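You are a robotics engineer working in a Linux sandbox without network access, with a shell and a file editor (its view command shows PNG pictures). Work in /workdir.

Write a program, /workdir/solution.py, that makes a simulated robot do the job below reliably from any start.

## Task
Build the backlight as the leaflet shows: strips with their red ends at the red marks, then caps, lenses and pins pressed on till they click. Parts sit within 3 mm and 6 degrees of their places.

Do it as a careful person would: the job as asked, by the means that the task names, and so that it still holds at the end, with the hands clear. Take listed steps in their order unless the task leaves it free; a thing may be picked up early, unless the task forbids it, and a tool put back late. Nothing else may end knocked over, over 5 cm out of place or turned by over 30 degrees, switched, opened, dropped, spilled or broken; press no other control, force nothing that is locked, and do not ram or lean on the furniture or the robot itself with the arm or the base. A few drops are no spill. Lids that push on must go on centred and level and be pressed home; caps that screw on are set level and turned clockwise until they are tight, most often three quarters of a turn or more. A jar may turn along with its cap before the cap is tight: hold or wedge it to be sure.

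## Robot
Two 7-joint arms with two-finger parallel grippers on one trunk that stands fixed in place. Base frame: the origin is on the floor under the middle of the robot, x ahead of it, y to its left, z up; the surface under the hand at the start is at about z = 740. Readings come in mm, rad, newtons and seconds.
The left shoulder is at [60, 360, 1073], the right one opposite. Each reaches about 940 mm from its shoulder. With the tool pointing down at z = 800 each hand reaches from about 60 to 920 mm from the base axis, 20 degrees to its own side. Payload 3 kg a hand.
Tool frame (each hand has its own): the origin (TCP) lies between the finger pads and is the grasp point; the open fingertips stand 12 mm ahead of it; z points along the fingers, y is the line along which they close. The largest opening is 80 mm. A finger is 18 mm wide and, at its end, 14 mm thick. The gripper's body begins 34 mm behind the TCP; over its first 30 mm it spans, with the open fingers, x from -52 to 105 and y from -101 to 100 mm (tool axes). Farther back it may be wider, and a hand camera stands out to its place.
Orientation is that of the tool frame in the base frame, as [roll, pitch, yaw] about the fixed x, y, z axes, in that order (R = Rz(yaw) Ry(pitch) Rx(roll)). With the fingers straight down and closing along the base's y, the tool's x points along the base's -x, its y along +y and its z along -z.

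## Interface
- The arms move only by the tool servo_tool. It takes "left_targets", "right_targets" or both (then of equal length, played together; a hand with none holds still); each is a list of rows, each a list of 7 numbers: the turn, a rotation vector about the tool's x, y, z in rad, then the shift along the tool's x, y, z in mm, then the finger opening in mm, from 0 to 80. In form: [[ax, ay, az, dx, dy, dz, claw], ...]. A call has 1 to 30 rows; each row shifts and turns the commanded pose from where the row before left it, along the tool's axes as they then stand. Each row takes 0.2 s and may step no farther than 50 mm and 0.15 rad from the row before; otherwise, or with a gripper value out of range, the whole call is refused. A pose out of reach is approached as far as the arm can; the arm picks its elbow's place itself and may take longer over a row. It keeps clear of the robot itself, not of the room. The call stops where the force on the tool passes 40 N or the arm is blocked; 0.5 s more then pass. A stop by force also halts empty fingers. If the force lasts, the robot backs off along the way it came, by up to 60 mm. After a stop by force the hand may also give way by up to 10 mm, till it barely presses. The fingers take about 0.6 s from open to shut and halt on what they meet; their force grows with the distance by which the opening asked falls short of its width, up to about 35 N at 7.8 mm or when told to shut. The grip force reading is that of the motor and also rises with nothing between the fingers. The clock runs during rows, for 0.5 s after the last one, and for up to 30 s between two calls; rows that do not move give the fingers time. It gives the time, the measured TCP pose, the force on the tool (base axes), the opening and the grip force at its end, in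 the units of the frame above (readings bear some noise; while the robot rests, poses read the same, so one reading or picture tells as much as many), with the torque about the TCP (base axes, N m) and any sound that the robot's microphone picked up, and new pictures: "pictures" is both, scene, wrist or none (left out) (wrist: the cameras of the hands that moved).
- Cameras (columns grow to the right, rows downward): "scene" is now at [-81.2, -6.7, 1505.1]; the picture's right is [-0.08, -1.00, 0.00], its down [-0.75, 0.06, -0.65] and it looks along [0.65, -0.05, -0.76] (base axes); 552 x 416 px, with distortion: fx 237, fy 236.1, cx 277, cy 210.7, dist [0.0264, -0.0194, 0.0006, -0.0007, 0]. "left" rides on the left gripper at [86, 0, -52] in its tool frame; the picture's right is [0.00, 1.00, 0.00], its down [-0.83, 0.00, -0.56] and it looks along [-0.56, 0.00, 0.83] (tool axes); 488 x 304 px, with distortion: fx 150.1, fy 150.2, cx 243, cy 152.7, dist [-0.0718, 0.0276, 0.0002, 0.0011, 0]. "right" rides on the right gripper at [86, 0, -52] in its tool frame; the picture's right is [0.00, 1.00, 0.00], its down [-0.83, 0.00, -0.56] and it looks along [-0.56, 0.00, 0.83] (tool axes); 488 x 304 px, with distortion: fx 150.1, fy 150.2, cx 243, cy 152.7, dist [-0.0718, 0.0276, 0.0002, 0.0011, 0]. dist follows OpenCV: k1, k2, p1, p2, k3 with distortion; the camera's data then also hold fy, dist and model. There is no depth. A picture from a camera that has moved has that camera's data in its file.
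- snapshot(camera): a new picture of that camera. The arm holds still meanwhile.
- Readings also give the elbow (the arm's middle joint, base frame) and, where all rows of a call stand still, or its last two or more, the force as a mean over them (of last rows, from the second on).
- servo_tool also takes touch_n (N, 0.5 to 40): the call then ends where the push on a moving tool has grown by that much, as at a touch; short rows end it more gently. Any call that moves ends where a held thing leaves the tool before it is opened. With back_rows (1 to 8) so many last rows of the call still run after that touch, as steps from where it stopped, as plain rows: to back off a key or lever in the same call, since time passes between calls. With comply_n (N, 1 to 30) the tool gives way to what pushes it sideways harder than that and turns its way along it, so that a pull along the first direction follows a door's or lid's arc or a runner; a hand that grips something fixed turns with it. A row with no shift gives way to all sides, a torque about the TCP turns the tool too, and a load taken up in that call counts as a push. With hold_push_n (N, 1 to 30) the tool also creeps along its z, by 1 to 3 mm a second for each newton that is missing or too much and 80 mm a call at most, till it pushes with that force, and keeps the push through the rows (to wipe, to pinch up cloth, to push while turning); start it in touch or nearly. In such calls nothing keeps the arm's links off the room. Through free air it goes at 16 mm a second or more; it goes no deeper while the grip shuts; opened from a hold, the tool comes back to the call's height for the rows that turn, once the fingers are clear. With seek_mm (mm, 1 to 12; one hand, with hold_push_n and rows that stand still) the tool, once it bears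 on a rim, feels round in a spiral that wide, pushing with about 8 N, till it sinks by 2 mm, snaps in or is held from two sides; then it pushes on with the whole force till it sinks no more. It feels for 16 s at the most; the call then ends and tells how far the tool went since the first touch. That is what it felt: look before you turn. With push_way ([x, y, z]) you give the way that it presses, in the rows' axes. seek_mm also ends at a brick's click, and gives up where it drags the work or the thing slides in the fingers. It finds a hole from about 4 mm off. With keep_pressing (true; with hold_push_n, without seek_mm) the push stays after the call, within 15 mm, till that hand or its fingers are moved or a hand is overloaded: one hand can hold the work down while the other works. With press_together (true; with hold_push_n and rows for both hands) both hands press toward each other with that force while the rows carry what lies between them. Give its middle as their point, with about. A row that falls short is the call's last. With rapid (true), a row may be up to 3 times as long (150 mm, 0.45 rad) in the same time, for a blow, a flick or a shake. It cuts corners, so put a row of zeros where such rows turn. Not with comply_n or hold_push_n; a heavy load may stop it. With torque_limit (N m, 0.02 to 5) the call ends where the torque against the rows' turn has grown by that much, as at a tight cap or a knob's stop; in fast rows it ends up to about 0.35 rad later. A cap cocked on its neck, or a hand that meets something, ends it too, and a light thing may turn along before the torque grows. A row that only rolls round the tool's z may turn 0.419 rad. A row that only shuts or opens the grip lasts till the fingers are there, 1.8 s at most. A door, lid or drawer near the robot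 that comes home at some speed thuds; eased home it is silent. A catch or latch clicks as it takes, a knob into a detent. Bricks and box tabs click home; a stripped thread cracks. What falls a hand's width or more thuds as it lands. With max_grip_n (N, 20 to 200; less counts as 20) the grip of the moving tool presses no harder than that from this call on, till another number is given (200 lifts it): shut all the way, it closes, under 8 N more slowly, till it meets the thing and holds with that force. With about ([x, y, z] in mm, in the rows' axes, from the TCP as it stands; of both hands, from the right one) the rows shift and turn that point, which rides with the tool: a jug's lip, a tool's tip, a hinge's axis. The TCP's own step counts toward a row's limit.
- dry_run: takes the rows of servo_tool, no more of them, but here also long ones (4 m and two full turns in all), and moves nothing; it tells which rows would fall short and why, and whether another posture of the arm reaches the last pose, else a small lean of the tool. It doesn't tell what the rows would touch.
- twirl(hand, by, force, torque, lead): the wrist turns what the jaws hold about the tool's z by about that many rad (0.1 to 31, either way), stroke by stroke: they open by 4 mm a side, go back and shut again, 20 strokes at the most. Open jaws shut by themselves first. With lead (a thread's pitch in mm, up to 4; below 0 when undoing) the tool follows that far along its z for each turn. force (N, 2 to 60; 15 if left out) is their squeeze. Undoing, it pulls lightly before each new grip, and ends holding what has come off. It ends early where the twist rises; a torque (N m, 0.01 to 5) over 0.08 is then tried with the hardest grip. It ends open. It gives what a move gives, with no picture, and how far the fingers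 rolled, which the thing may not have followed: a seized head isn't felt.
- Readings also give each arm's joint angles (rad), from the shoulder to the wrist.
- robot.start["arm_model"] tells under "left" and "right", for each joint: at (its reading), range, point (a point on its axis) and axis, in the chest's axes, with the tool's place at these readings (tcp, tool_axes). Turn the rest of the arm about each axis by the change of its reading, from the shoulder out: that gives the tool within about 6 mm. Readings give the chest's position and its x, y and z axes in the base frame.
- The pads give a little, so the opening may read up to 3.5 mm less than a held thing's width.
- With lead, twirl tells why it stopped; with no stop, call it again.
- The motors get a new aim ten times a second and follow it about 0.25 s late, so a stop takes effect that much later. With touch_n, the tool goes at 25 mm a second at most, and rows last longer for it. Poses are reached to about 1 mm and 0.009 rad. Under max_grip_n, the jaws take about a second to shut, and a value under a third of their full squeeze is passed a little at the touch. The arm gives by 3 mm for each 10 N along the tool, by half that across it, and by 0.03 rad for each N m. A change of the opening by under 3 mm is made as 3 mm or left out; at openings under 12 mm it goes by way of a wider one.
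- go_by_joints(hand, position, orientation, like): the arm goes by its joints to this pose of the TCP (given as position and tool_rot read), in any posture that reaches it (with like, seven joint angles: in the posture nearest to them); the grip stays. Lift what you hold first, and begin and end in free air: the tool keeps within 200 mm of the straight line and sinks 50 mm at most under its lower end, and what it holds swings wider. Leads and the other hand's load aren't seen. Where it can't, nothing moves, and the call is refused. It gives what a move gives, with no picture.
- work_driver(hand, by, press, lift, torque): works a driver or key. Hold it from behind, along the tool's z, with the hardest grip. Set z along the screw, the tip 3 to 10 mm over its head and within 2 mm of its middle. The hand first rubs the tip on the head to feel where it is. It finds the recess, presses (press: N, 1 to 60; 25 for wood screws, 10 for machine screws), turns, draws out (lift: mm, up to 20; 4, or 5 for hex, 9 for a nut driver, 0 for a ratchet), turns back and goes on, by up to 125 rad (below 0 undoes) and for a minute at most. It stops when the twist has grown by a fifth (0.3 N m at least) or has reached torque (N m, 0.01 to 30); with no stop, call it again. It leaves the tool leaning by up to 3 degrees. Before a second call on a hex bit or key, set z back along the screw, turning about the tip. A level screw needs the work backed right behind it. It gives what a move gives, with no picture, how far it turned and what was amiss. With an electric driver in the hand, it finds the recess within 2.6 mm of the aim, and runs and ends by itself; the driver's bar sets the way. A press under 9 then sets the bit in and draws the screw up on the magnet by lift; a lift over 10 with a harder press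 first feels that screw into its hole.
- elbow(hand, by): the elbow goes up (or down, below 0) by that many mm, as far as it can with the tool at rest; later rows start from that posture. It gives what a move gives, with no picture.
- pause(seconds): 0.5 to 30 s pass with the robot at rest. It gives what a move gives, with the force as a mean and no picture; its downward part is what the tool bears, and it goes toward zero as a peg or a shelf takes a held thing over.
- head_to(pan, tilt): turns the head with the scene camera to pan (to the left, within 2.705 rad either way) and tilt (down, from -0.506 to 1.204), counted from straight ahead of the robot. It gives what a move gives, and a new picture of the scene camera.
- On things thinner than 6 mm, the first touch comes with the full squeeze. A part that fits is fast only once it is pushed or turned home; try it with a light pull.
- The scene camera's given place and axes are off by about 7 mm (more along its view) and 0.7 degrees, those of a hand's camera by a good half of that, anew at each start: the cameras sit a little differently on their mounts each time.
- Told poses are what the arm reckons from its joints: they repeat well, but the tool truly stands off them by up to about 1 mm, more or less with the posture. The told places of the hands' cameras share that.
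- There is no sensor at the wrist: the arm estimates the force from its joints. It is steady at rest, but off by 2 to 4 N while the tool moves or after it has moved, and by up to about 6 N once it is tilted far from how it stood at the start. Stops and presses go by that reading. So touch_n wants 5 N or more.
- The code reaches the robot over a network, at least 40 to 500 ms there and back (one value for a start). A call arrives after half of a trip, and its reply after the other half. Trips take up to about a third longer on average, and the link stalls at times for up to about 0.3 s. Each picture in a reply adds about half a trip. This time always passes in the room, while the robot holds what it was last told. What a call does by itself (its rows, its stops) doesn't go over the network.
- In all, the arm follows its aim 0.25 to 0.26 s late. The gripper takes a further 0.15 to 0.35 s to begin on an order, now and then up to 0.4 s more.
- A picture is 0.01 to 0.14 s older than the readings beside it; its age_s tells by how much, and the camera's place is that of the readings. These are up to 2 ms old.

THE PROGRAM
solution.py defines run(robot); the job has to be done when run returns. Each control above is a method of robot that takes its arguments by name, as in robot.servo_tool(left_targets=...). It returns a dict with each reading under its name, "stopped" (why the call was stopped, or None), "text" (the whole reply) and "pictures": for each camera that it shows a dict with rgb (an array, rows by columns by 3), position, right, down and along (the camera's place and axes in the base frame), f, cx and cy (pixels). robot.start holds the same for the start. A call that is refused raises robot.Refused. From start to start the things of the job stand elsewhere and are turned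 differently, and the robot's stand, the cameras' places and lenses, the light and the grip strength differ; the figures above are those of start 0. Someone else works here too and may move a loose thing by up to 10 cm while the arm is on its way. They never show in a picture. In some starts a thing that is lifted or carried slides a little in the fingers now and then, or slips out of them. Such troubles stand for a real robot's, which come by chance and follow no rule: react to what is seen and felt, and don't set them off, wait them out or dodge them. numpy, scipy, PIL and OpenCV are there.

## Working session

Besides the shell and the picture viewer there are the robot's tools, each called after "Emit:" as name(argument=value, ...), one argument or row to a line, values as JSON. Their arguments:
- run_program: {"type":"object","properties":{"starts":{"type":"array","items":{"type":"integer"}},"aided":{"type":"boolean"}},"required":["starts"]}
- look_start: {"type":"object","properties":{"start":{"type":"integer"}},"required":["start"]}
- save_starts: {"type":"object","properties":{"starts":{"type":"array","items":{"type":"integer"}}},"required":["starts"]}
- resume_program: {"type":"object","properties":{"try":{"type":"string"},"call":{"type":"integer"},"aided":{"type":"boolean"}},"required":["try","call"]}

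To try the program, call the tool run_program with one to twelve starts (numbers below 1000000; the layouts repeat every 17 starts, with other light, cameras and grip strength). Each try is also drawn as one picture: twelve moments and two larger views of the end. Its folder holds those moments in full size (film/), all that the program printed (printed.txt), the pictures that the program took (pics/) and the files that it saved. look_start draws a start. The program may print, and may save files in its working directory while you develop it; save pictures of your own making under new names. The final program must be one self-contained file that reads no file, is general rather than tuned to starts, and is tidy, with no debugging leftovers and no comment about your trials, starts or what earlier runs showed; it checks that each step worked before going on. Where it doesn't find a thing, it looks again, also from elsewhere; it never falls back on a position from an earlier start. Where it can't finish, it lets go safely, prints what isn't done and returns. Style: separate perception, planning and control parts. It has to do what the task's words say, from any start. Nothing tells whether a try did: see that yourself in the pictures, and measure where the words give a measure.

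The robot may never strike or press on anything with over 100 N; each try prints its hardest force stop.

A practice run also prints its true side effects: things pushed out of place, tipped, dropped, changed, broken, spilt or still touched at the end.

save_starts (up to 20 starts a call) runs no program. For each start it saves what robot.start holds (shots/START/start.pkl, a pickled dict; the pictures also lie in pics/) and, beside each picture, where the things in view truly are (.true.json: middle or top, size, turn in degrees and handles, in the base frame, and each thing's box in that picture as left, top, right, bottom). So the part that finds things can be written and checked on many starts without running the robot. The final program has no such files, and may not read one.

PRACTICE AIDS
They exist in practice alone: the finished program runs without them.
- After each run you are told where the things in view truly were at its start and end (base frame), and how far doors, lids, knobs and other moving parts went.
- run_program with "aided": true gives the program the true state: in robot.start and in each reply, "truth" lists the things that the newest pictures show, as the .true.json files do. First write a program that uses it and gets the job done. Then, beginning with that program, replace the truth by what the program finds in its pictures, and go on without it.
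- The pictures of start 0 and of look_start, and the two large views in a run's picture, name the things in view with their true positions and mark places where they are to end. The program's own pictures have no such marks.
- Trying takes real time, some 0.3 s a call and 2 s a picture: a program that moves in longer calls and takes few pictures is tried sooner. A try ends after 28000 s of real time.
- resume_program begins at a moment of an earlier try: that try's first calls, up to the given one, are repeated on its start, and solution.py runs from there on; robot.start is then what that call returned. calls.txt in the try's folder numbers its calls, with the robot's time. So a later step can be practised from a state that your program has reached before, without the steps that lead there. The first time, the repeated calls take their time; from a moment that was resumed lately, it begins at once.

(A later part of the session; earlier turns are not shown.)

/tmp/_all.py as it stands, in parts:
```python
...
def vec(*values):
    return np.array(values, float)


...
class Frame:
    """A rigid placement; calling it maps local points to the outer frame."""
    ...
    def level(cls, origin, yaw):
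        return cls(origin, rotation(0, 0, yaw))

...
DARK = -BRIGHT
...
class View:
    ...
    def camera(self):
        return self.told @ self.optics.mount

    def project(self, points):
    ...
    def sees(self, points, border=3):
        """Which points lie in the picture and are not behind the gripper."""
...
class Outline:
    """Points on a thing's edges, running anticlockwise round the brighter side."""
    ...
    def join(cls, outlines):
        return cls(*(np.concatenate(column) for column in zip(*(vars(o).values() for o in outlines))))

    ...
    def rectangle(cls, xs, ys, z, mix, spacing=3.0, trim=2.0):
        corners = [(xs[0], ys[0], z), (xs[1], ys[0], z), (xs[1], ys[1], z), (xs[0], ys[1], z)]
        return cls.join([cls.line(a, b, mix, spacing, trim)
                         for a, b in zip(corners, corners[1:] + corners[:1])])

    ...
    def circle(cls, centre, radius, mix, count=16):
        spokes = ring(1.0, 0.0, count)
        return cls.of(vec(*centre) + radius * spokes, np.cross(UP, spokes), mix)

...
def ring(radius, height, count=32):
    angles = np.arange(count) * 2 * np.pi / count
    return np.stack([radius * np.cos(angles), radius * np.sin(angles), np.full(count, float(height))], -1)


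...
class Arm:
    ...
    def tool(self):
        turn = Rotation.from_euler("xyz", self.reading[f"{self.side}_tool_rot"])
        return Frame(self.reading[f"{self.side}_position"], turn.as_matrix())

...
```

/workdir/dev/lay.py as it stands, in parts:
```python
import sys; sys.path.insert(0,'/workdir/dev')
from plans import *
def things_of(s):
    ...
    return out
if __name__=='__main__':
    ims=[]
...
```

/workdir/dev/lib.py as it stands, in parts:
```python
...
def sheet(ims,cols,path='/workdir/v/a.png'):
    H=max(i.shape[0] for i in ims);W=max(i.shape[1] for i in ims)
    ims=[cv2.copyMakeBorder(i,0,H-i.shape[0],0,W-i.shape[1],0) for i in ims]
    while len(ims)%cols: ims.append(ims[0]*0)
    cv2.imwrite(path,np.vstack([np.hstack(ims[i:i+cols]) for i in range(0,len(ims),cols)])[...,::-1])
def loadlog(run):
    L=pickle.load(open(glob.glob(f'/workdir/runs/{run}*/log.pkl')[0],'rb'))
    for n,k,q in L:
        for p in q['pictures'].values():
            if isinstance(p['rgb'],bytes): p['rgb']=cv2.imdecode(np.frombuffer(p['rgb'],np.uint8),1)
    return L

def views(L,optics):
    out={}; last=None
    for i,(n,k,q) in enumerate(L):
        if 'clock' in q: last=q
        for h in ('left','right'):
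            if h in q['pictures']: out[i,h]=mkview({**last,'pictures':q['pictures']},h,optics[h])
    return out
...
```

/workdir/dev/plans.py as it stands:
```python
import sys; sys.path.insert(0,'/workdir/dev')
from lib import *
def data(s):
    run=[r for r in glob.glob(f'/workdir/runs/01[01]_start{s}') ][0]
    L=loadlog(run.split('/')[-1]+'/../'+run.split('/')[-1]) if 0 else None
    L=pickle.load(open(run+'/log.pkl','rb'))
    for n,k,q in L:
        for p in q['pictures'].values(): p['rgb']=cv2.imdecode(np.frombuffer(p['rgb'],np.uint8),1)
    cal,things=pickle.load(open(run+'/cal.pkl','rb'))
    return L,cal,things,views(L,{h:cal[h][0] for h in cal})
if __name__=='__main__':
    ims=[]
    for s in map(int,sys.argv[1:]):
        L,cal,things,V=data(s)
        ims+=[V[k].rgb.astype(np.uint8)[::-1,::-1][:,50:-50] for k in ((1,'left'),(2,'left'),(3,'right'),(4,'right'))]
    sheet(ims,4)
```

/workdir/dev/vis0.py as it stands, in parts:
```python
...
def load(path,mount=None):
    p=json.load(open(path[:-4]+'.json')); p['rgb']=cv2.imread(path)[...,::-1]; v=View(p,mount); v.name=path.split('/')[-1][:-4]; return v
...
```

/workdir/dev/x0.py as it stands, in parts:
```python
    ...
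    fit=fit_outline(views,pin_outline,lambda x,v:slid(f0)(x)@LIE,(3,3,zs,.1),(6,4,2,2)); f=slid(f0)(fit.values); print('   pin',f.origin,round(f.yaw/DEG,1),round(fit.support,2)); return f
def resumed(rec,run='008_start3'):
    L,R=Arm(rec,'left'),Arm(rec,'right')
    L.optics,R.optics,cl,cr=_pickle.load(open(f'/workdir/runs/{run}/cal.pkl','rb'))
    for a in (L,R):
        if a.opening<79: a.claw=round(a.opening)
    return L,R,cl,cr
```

View /workdir/v/l1.png

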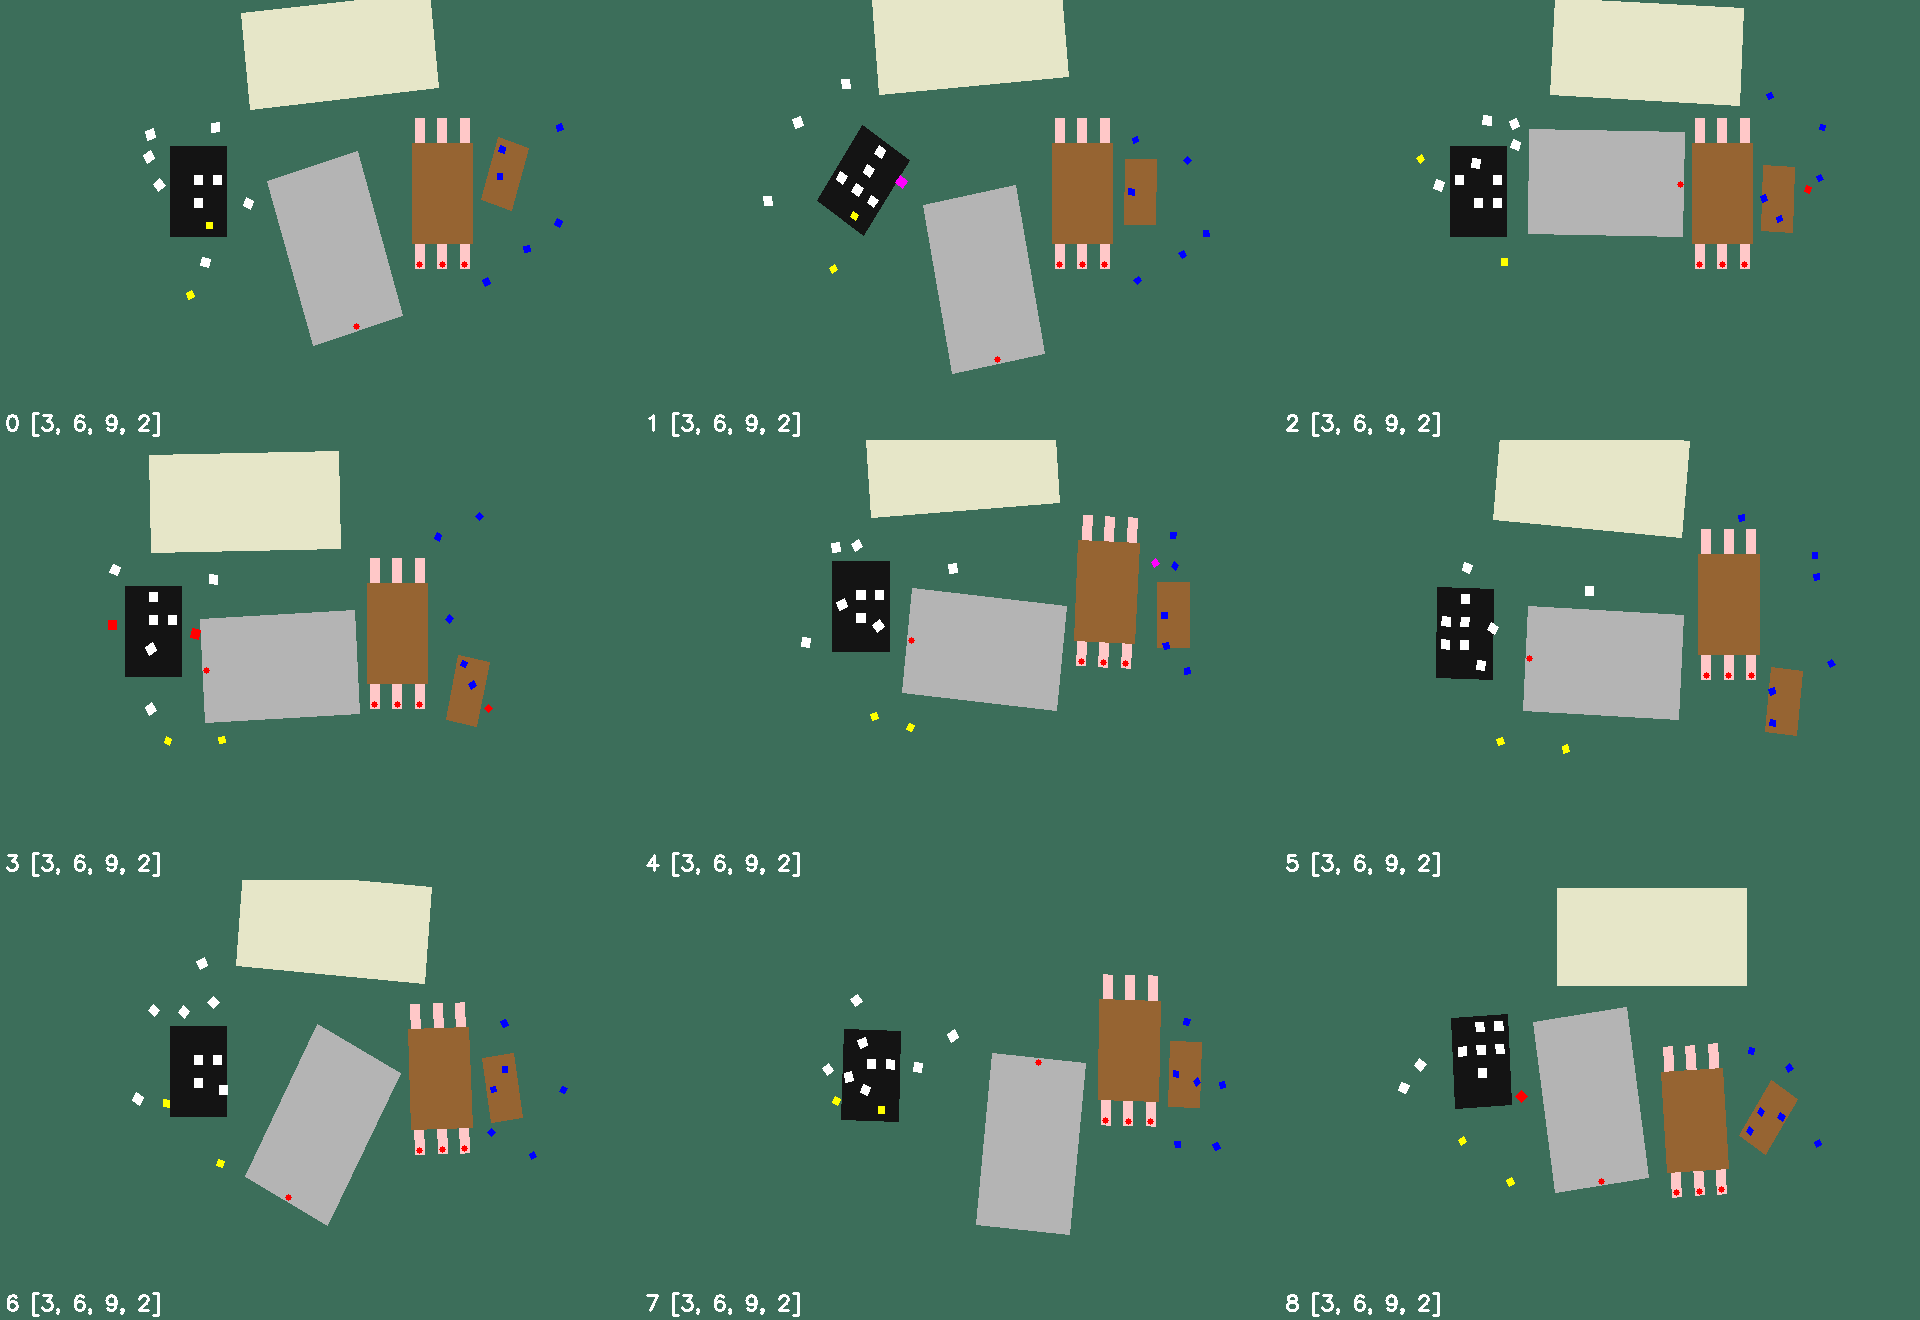

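View /workdir/v/l2.png

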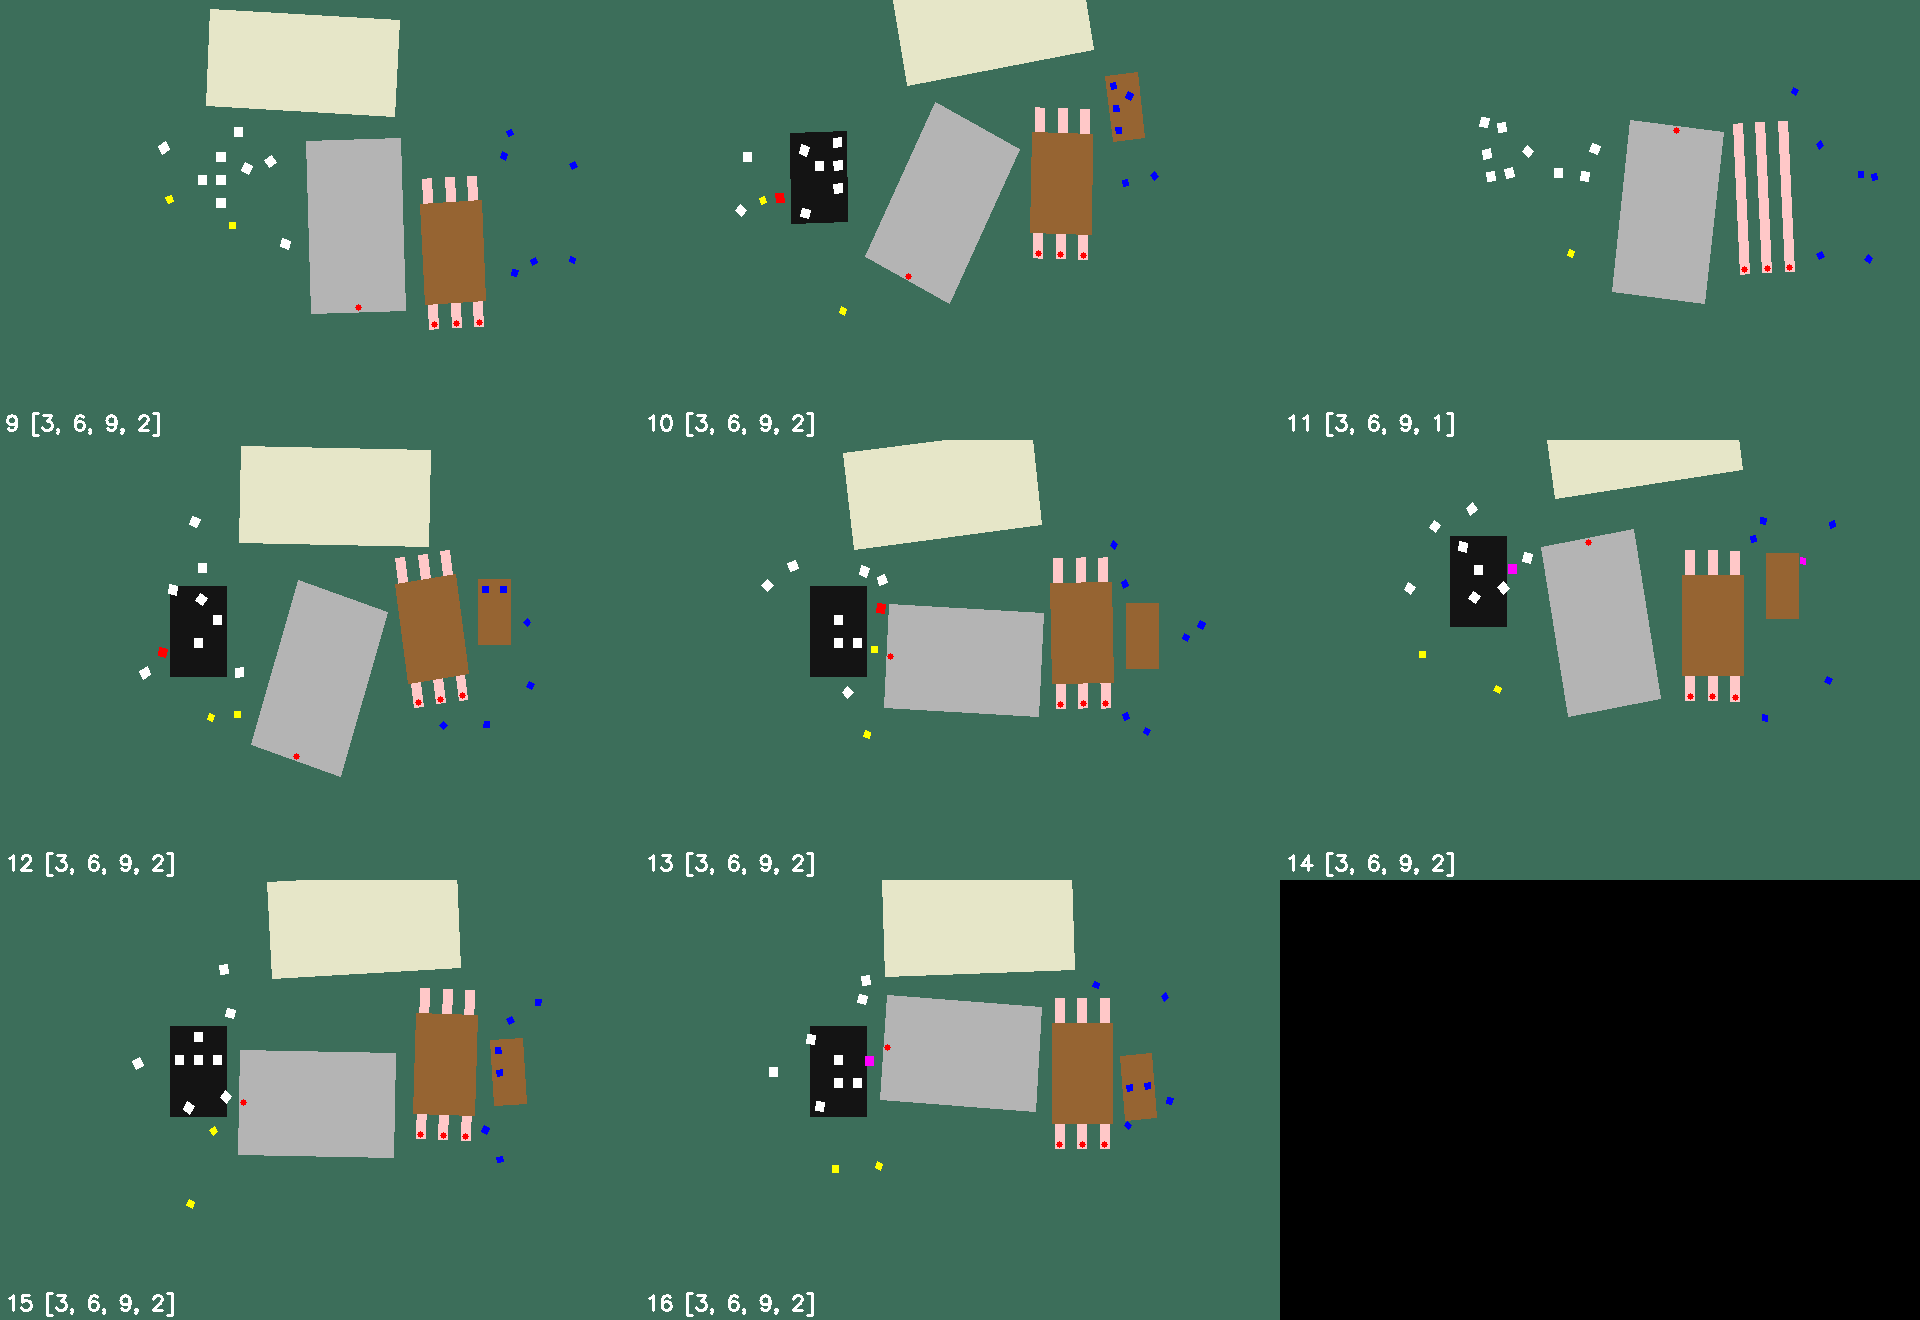

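```bash
cd /workdir; cat > dev/close.py <<'E'
import sys; sys.path.insert(0,'/workdir/dev')
from plans import *
from lay import things_of
STARTS=[0,1,2,4,5,6,7,8,9,10,12,13,14,15,16]
def closeups(kinds,maxd=175):
    out=[]
    for s in STARTS:
        L,cal,things,V=data(s); T=things_of(s)
        for t in T:
            if t['name'].split()[-1] not in kinds: continue
            c=vec(*t['centre'])
            cand=[(np.linalg.norm(v.camera.origin-c),k) for k,v in V.items() if v.sees(c+ring(14,0,8),8).all()]
            if cand and min(cand)[0]<maxd: out.append((s,t,V[min(cand)[1]]))
    return out
def crop(s,t,v,k=5,r=18):
    c=v.project(vec(*t['centre']))
    im=cv2.resize((v.rgb*v.optics.gain).clip(0,255).astype(np.uint8),None,fx=k,fy=k,interpolation=cv2.INTER_CUBIC)
    im=cv2.getRectSubPix(im,(2*r*k,2*r*k),tuple(((c+.5)*k).tolist()))
    cv2.putText(im,f"{s} t{t['tilt']:.0f} z{t['centre'][2]:.0f} {t['foot_top_z'][1]-t['foot_top_z'][0]:.0f}",(2,14),0,.5,(255,255,0),1)
    return im
if __name__=='__main__':
    C=closeups(('cap','lens'),150)
    C.sort(key=lambda q:(q[1]['name'],-q[1]['tilt']))
    odd=[q for q in C if q[1]['tilt']>5]
    up=[q for q in C if q[1]['tilt']<=5]
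    sheet([crop(*q) for q in odd+up[:10]+up[-14:]],9)
    for s,t,v in odd: print(s,t)
E
python3 dev/close.py
```

```text
8 {'name': 'diode lens', 'centre': [627.0, 174.0, 744.0], 'size': [18.0, 18.0, 8.0], 'yaw': -136.0, 'tilt': 180, 'foot_top_z': [740.0, 748.0]}
10 {'name': 'diode lens', 'centre': [664.0, 400.0, 744.0], 'size': [18.0, 18.0, 8.0], 'yaw': -175.0, 'tilt': 180, 'foot_top_z': [740.0, 748.0]}
12 {'name': 'diode lens', 'centre': [635.0, 349.0, 744.0], 'size': [18.0, 18.0, 8.0], 'yaw': -103.0, 'tilt': 180, 'foot_top_z': [740.0, 748.0]}
13 {'name': 'diode lens', 'centre': [723.0, 176.0, 744.0], 'size': [18.0, 18.0, 8.0], 'yaw': -95.0, 'tilt': 180, 'foot_top_z': [740.0, 748.0]}
1 {'name': 'diode lens', 'centre': [696.0, 130.0, 749.0], 'size': [18.0, 18.0, 8.0], 'yaw': 142.0, 'tilt': 95, 'foot_top_z': [736.0, 762.0]}
16 {'name': 'diode lens', 'centre': [699.0, 202.0, 749.0], 'size': [18.0, 18.0, 8.0], 'yaw': 0.0, 'tilt': 90, 'foot_top_z': [738.0, 760.0]}
2 {'name': 'retaining cap', 'centre': [681.0, -462.0, 745.0], 'size': [12.0, 12.0, 11.0], 'yaw': 157.0, 'tilt': 180, 'foot_top_z': [740.0, 751.0]}
4 {'name': 'retaining cap', 'centre': [814.0, -434.0, 746.0], 'size': [12.0, 12.0, 11.0], 'yaw': 35.0, 'tilt': 85, 'foot_top_z': [739.0, 752.0]}
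14 {'name': 'retaining cap', 'centre': [818.0, -451.0, 746.0], 'size': [12.0, 12.0, 11.0], 'yaw': -5.0, 'tilt': 85, 'foot_top_z': [737.0, 754.0]}
```

View /workdir/v/a.png

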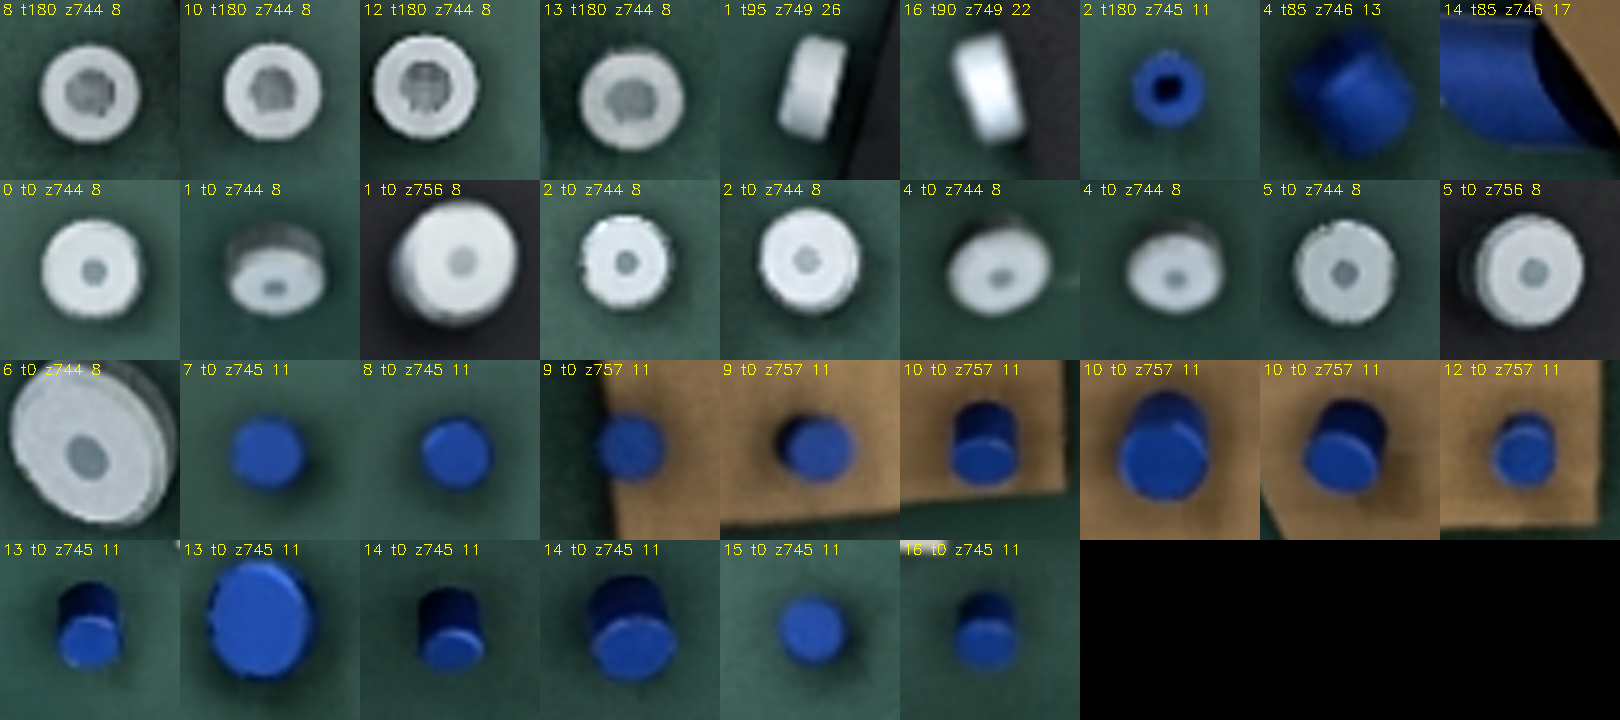

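```bash
cd /workdir; cat > /tmp/q.py <<'E'
import sys; sys.path.insert(0,'/workdir/dev')
from plans import *
L=loadlog('008_start3'); a,b,cl,cr=pickle.load(open('/workdir/runs/008_start3/cal.pkl','rb'))
V=views(L,{'left':a,'right':b})
print([(k,v.tool.origin.round()) for k,v in V.items()])
ks=[k for k in V if k[0]>11]
sheet([cv2.putText(V[k].rgb.astype(np.uint8)[::-1,::-1].copy(),str(k[0]),(5,20),0,.6,(255,0,0),2) for k in ks],4)
E
python3 /tmp/q.py
```

```text
[((0, 'left'), array([ 574.,  371., 1081.])), ((0, 'right'), array([ 543., -191.,  997.])), ((1, 'left'), array([593.,  96., 914.])), ((2, 'left'), array([629., 166., 824.])), ((3, 'left'), array([602., 170., 830.])), ((4, 'left'), array([606., 120., 825.])), ((5, 'left'), array([641.,  33., 822.])), ((7, 'right'), array([596.,  79., 912.])), ((8, 'right'), array([585., 172., 824.])), ((9, 'right'), array([602., 168., 829.])), ((10, 'right'), array([628., 132., 824.])), ((11, 'right'), array([626.,  62., 827.])), ((12, 'right'), array([ 622., -122.,  847.])), ((13, 'right'), array([ 744., -122.,  848.])), ((14, 'right'), array([ 673., -122.,  797.])), ((17, 'right'), array([ 673., -122.,  767.])), ((18, 'right'), array([ 673., -122.,  807.])), ((19, 'right'), array([607.,  89., 782.])), ((21, 'right'), array([607.,  89., 760.])), ((23, 'right'), array([607.,  89., 809.])), ((25, 'right'), array([ 653., -321.,  789.])), ((26, 'right'), array([ 613., -320.,  790.])), ((29, 'right'), array([ 613., -320.,  768.])), ((30, 'right'), array([614., -46., 787.])), ((32, 'right'), array([615., -46., 770.])), ((36, 'right'), array([615., -46., 768.])), ((38, 'right'), array([614., -47., 794.])), ((40, 'left'), array([561., 376., 776.])), ((41, 'left'), array([521., 377., 776.])), ((44, 'left'), array([521., 377., 754.])), ((45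, 'left'), array([602., 169., 786.])), ((47, 'left'), array([602., 169., 769.])), ((52, 'left'), array([602., 169., 794.]))]
```

View /workdir/v/a.png

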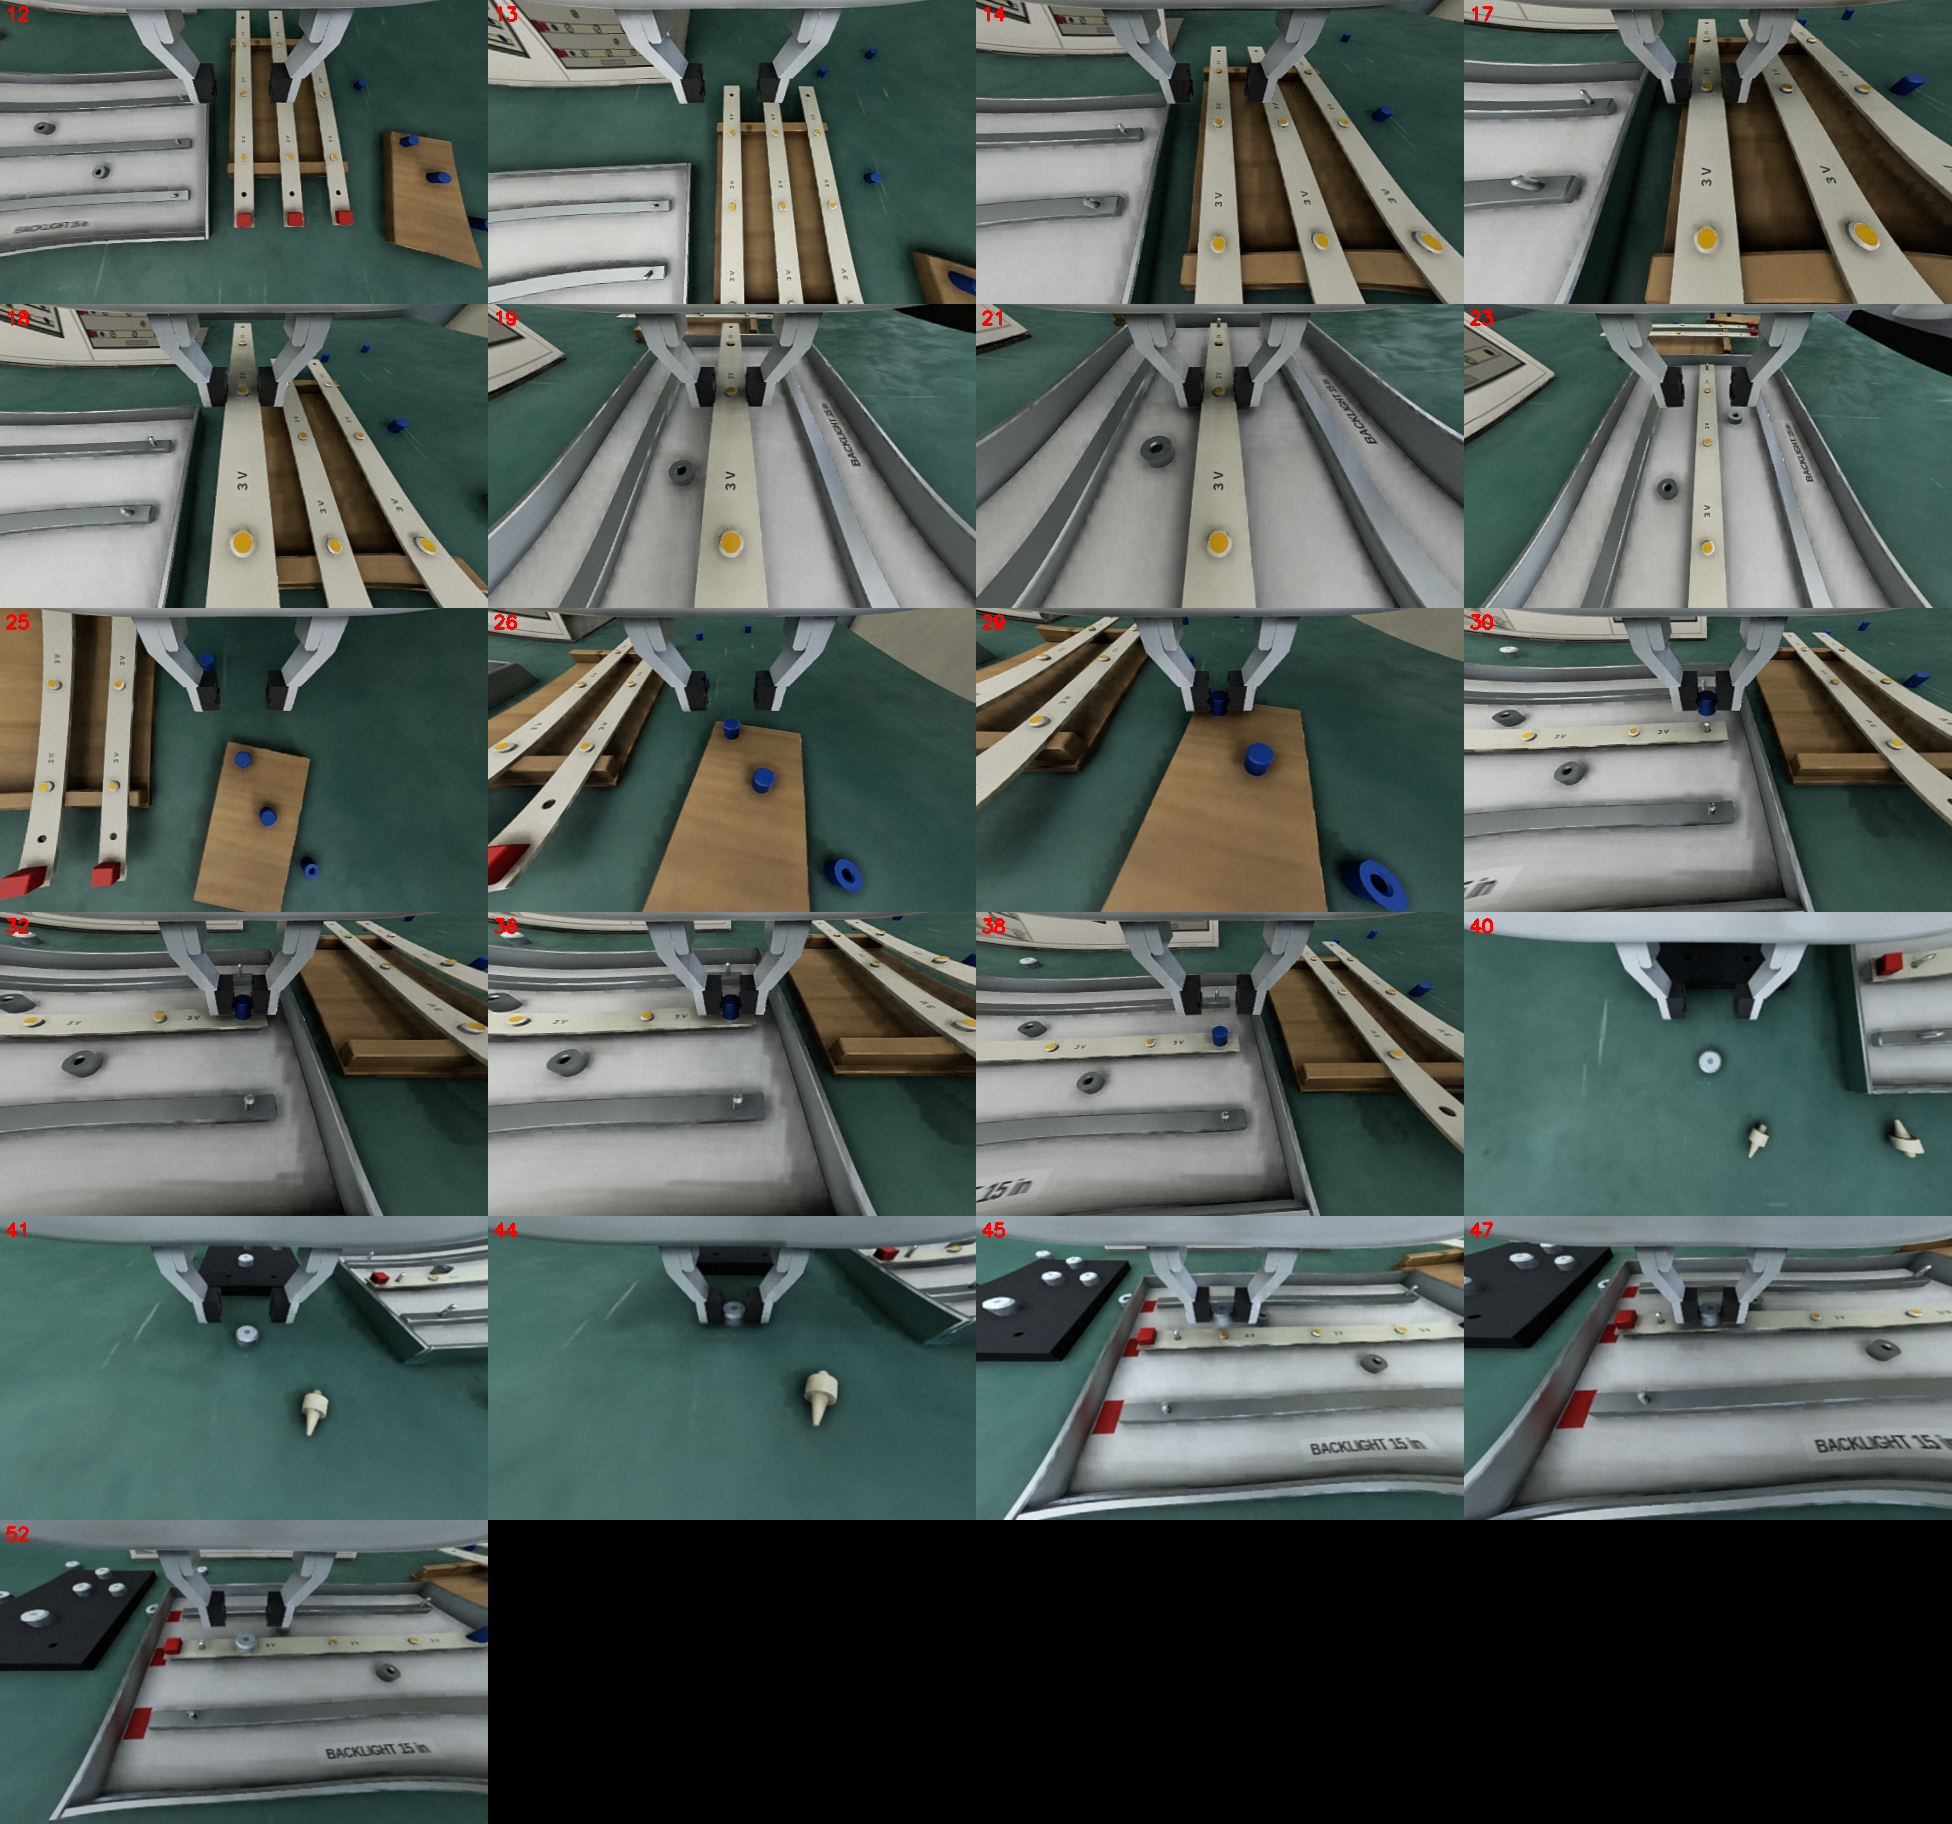

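```bash
cd /workdir; cat > /tmp/q.py <<'E'
import sys; sys.path.insert(0,'/workdir/dev')
from plans import *
from lay import things_of
from close import STARTS
for s in STARTS:
    L,cal,things,V=data(s)
    out=[]
    for k,v in V.items():
        rgb=v.rgb*v.optics.gain; r,g,b=np.moveaxis(rgb+1,-1,0)
        m=(r/g>.55)&(r/g<.78)&(b/g>.8)&(b/g<1.05)
        out.append(f"{k[1][0]}{np.median(g[m]):.0f}")
    print(s,' '.join(out))
# rack dims
L=loadlog('008_start3'); a,b,cl,cr=pickle.load(open('/workdir/runs/008_start3/cal.pkl','rb'))
V=views(L,{'left':a,'right':b})
ims=[]
for k in (12,25,30,38):
    v=V[k,'right']; im=cv2.resize(v.rgb.astype(np.uint8),None,fx=2,fy=2,interpolation=cv2.INTER_CUBIC)
    f=Frame.level((673,-172,740),0)
    def box(xs,ys,zs,col):
        for z in zs:
            P=Outline.rectangle(xs,ys,z,DARK,1,0).points
            for p in v.project(f(P))[v.sees(f(P))]: cv2.circle(im,tuple(((p+.5)*2).astype(int).tolist()),0,col)
    box((-100,100),(-67.5,67.5),(0,6),(255,0,255))
    for x in (-90,90): box((x-6,x+6),(-67.5,67.5),(18,),(0,255,255))
    ims.append(im[::-1,::-1])
sheet(ims,2)
print([t for t in things_of(3) if t['size'][0]>50])
E
python3 /tmp/q.py
```

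```text
0 l122 r107 l112 l119 r91 r114 l123 l125 l106 l136 l113 l101 l125 r106 r109 r109 r103 r101 r90
1 l112 r95 l107 l115 r84 r99 l103 l104 l103 l101 l85 l94 l80 l106 r89 r104 r112 r96 r98 r79
2 l98 r97 l106 l114 r86 r110 l107 l102 l87 l92 l95 l102 l103 l111 r123 r97 r106 r96 r102 r78 r82
4 l106 r88 l108 l106 r78 r99 l100 l101 l84 l92 l98 l85 l104 l100 r92 r95 r96 r76 r85 r62 r66
5 l106 r92 l104 l109 r85 r95 l97 l84 l101 l91 l97 l85 l105 l100 r113 r91 r107 r109 r95 r71
6 l93 r105 l97 l112 r81 r113 l100 l114 l105 l104 l94 l81 l101 l125 r103 r100 r100 r95 r88 r86
7 l111 r103 l98 l113 r90 r117 l115 l97 l95 l102 l92 l99 r110 r103 r107 r106 r108 r88
8 l102 r80 l98 l103 r85 r108 l92 l105 l86 l95 l75 l83 l95 l99 r110 r99 r107 r96 r78 r80
9 l114 r102 l115 l120 r83 r112 l113 l116 l109 l123 l101 l102 r114 r119 r110 r106 r92 r81
10 l102 r85 l110 l114 r90 r113 l106 l106 l104 l110 l89 l96 l102 l111 l104 r109 r102 r109 r97 r88 r72
12 l108 r102 l100 l117 r87 r107 l106 l107 l105 l110 l99 l90 l101 l122 l115 r104 r104 r91 r98 r93 r78
13 l104 r121 l110 l105 r97 r130 l107 l95 l82 l104 l99 l86 l84 l96 l109 r122 r110 r112 r101 r125 r91
14 l103 r88 l114 l107 r95 r95 l103 l89 l95 l94 l95 l86 l89 l112 l118 r103 r90 r80 r87 r102 r70 r75
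15 l102 r107 l101 l111 r87 r118 l100 l114 l94 l106 l92 l78 l111 l115 r108 r111 r116 r99 r116 r91
16 l113 r110 l111 l118 r100 r121 l113 l115 l91 l107 l107 l97 l119 l120 l116 r117 r109 r101 r103 r108 r75
[{'name': 'backlight chassis', 'centre': [607.0, 89.0, 750.0], 'size': [344.0, 208.0, 21.0], 'yaw': -87.0, 'tilt': 0, 'foot_top_z': [740.0, 761.0]}, {'name': 'diode strip', 'centre': [673.0, -122.0, 762.0], 'size': [300.0, 20.0, 9.0], 'yaw': 0.0, 'tilt': 0, 'foot_top_z': [758.0, 767.0]}, {'name': 'diode strip', 'centre': [673.0, -172.0, 762.0], 'size': [300.0, 20.0, 9.0], 'yaw': 0.0, 'tilt': 0, 'foot_top_z': [758.0, 767.0]}, {'name': 'diode strip', 'centre': [673.0, -222.0, 762.0], 'size': [300.0, 20.0, 9.0], 'yaw': 0.0, 'tilt': 0, 'foot_top_z': [758.0, 767.0]}, {'name': 'lens holder', 'centre': [678.0, 370.0, 746.0], 'size': [125.0, 180.0, 12.0], 'yaw': -90.0, 'tilt': 0, 'foot_top_z': [740.0, 752.0]}, {'name': 'leaflet', 'centre': [936.0, 167.0, 873.0], 'size': [420.0, 193.0, 265.0], 'yaw': -89.0, 'tilt': 0, 'foot_top_z': [740.0, 1005.0]}, {'name': 'strip rest', 'centre': [673.0, -172.0, 749.0], 'size': [135.0, 200.0, 18.0], 'yaw': -90.0, 'tilt': 0, 'foot_top_z': [740.0, 758.0]}, {'name': 'cap board', 'centre': [558.0, -328.0, 746.0], 'size': [70.0, 130.0, 12.0], 'yaw': -102.0, 'tilt': 0, 'foot_top_z': [740.0, 752.0]}]
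```

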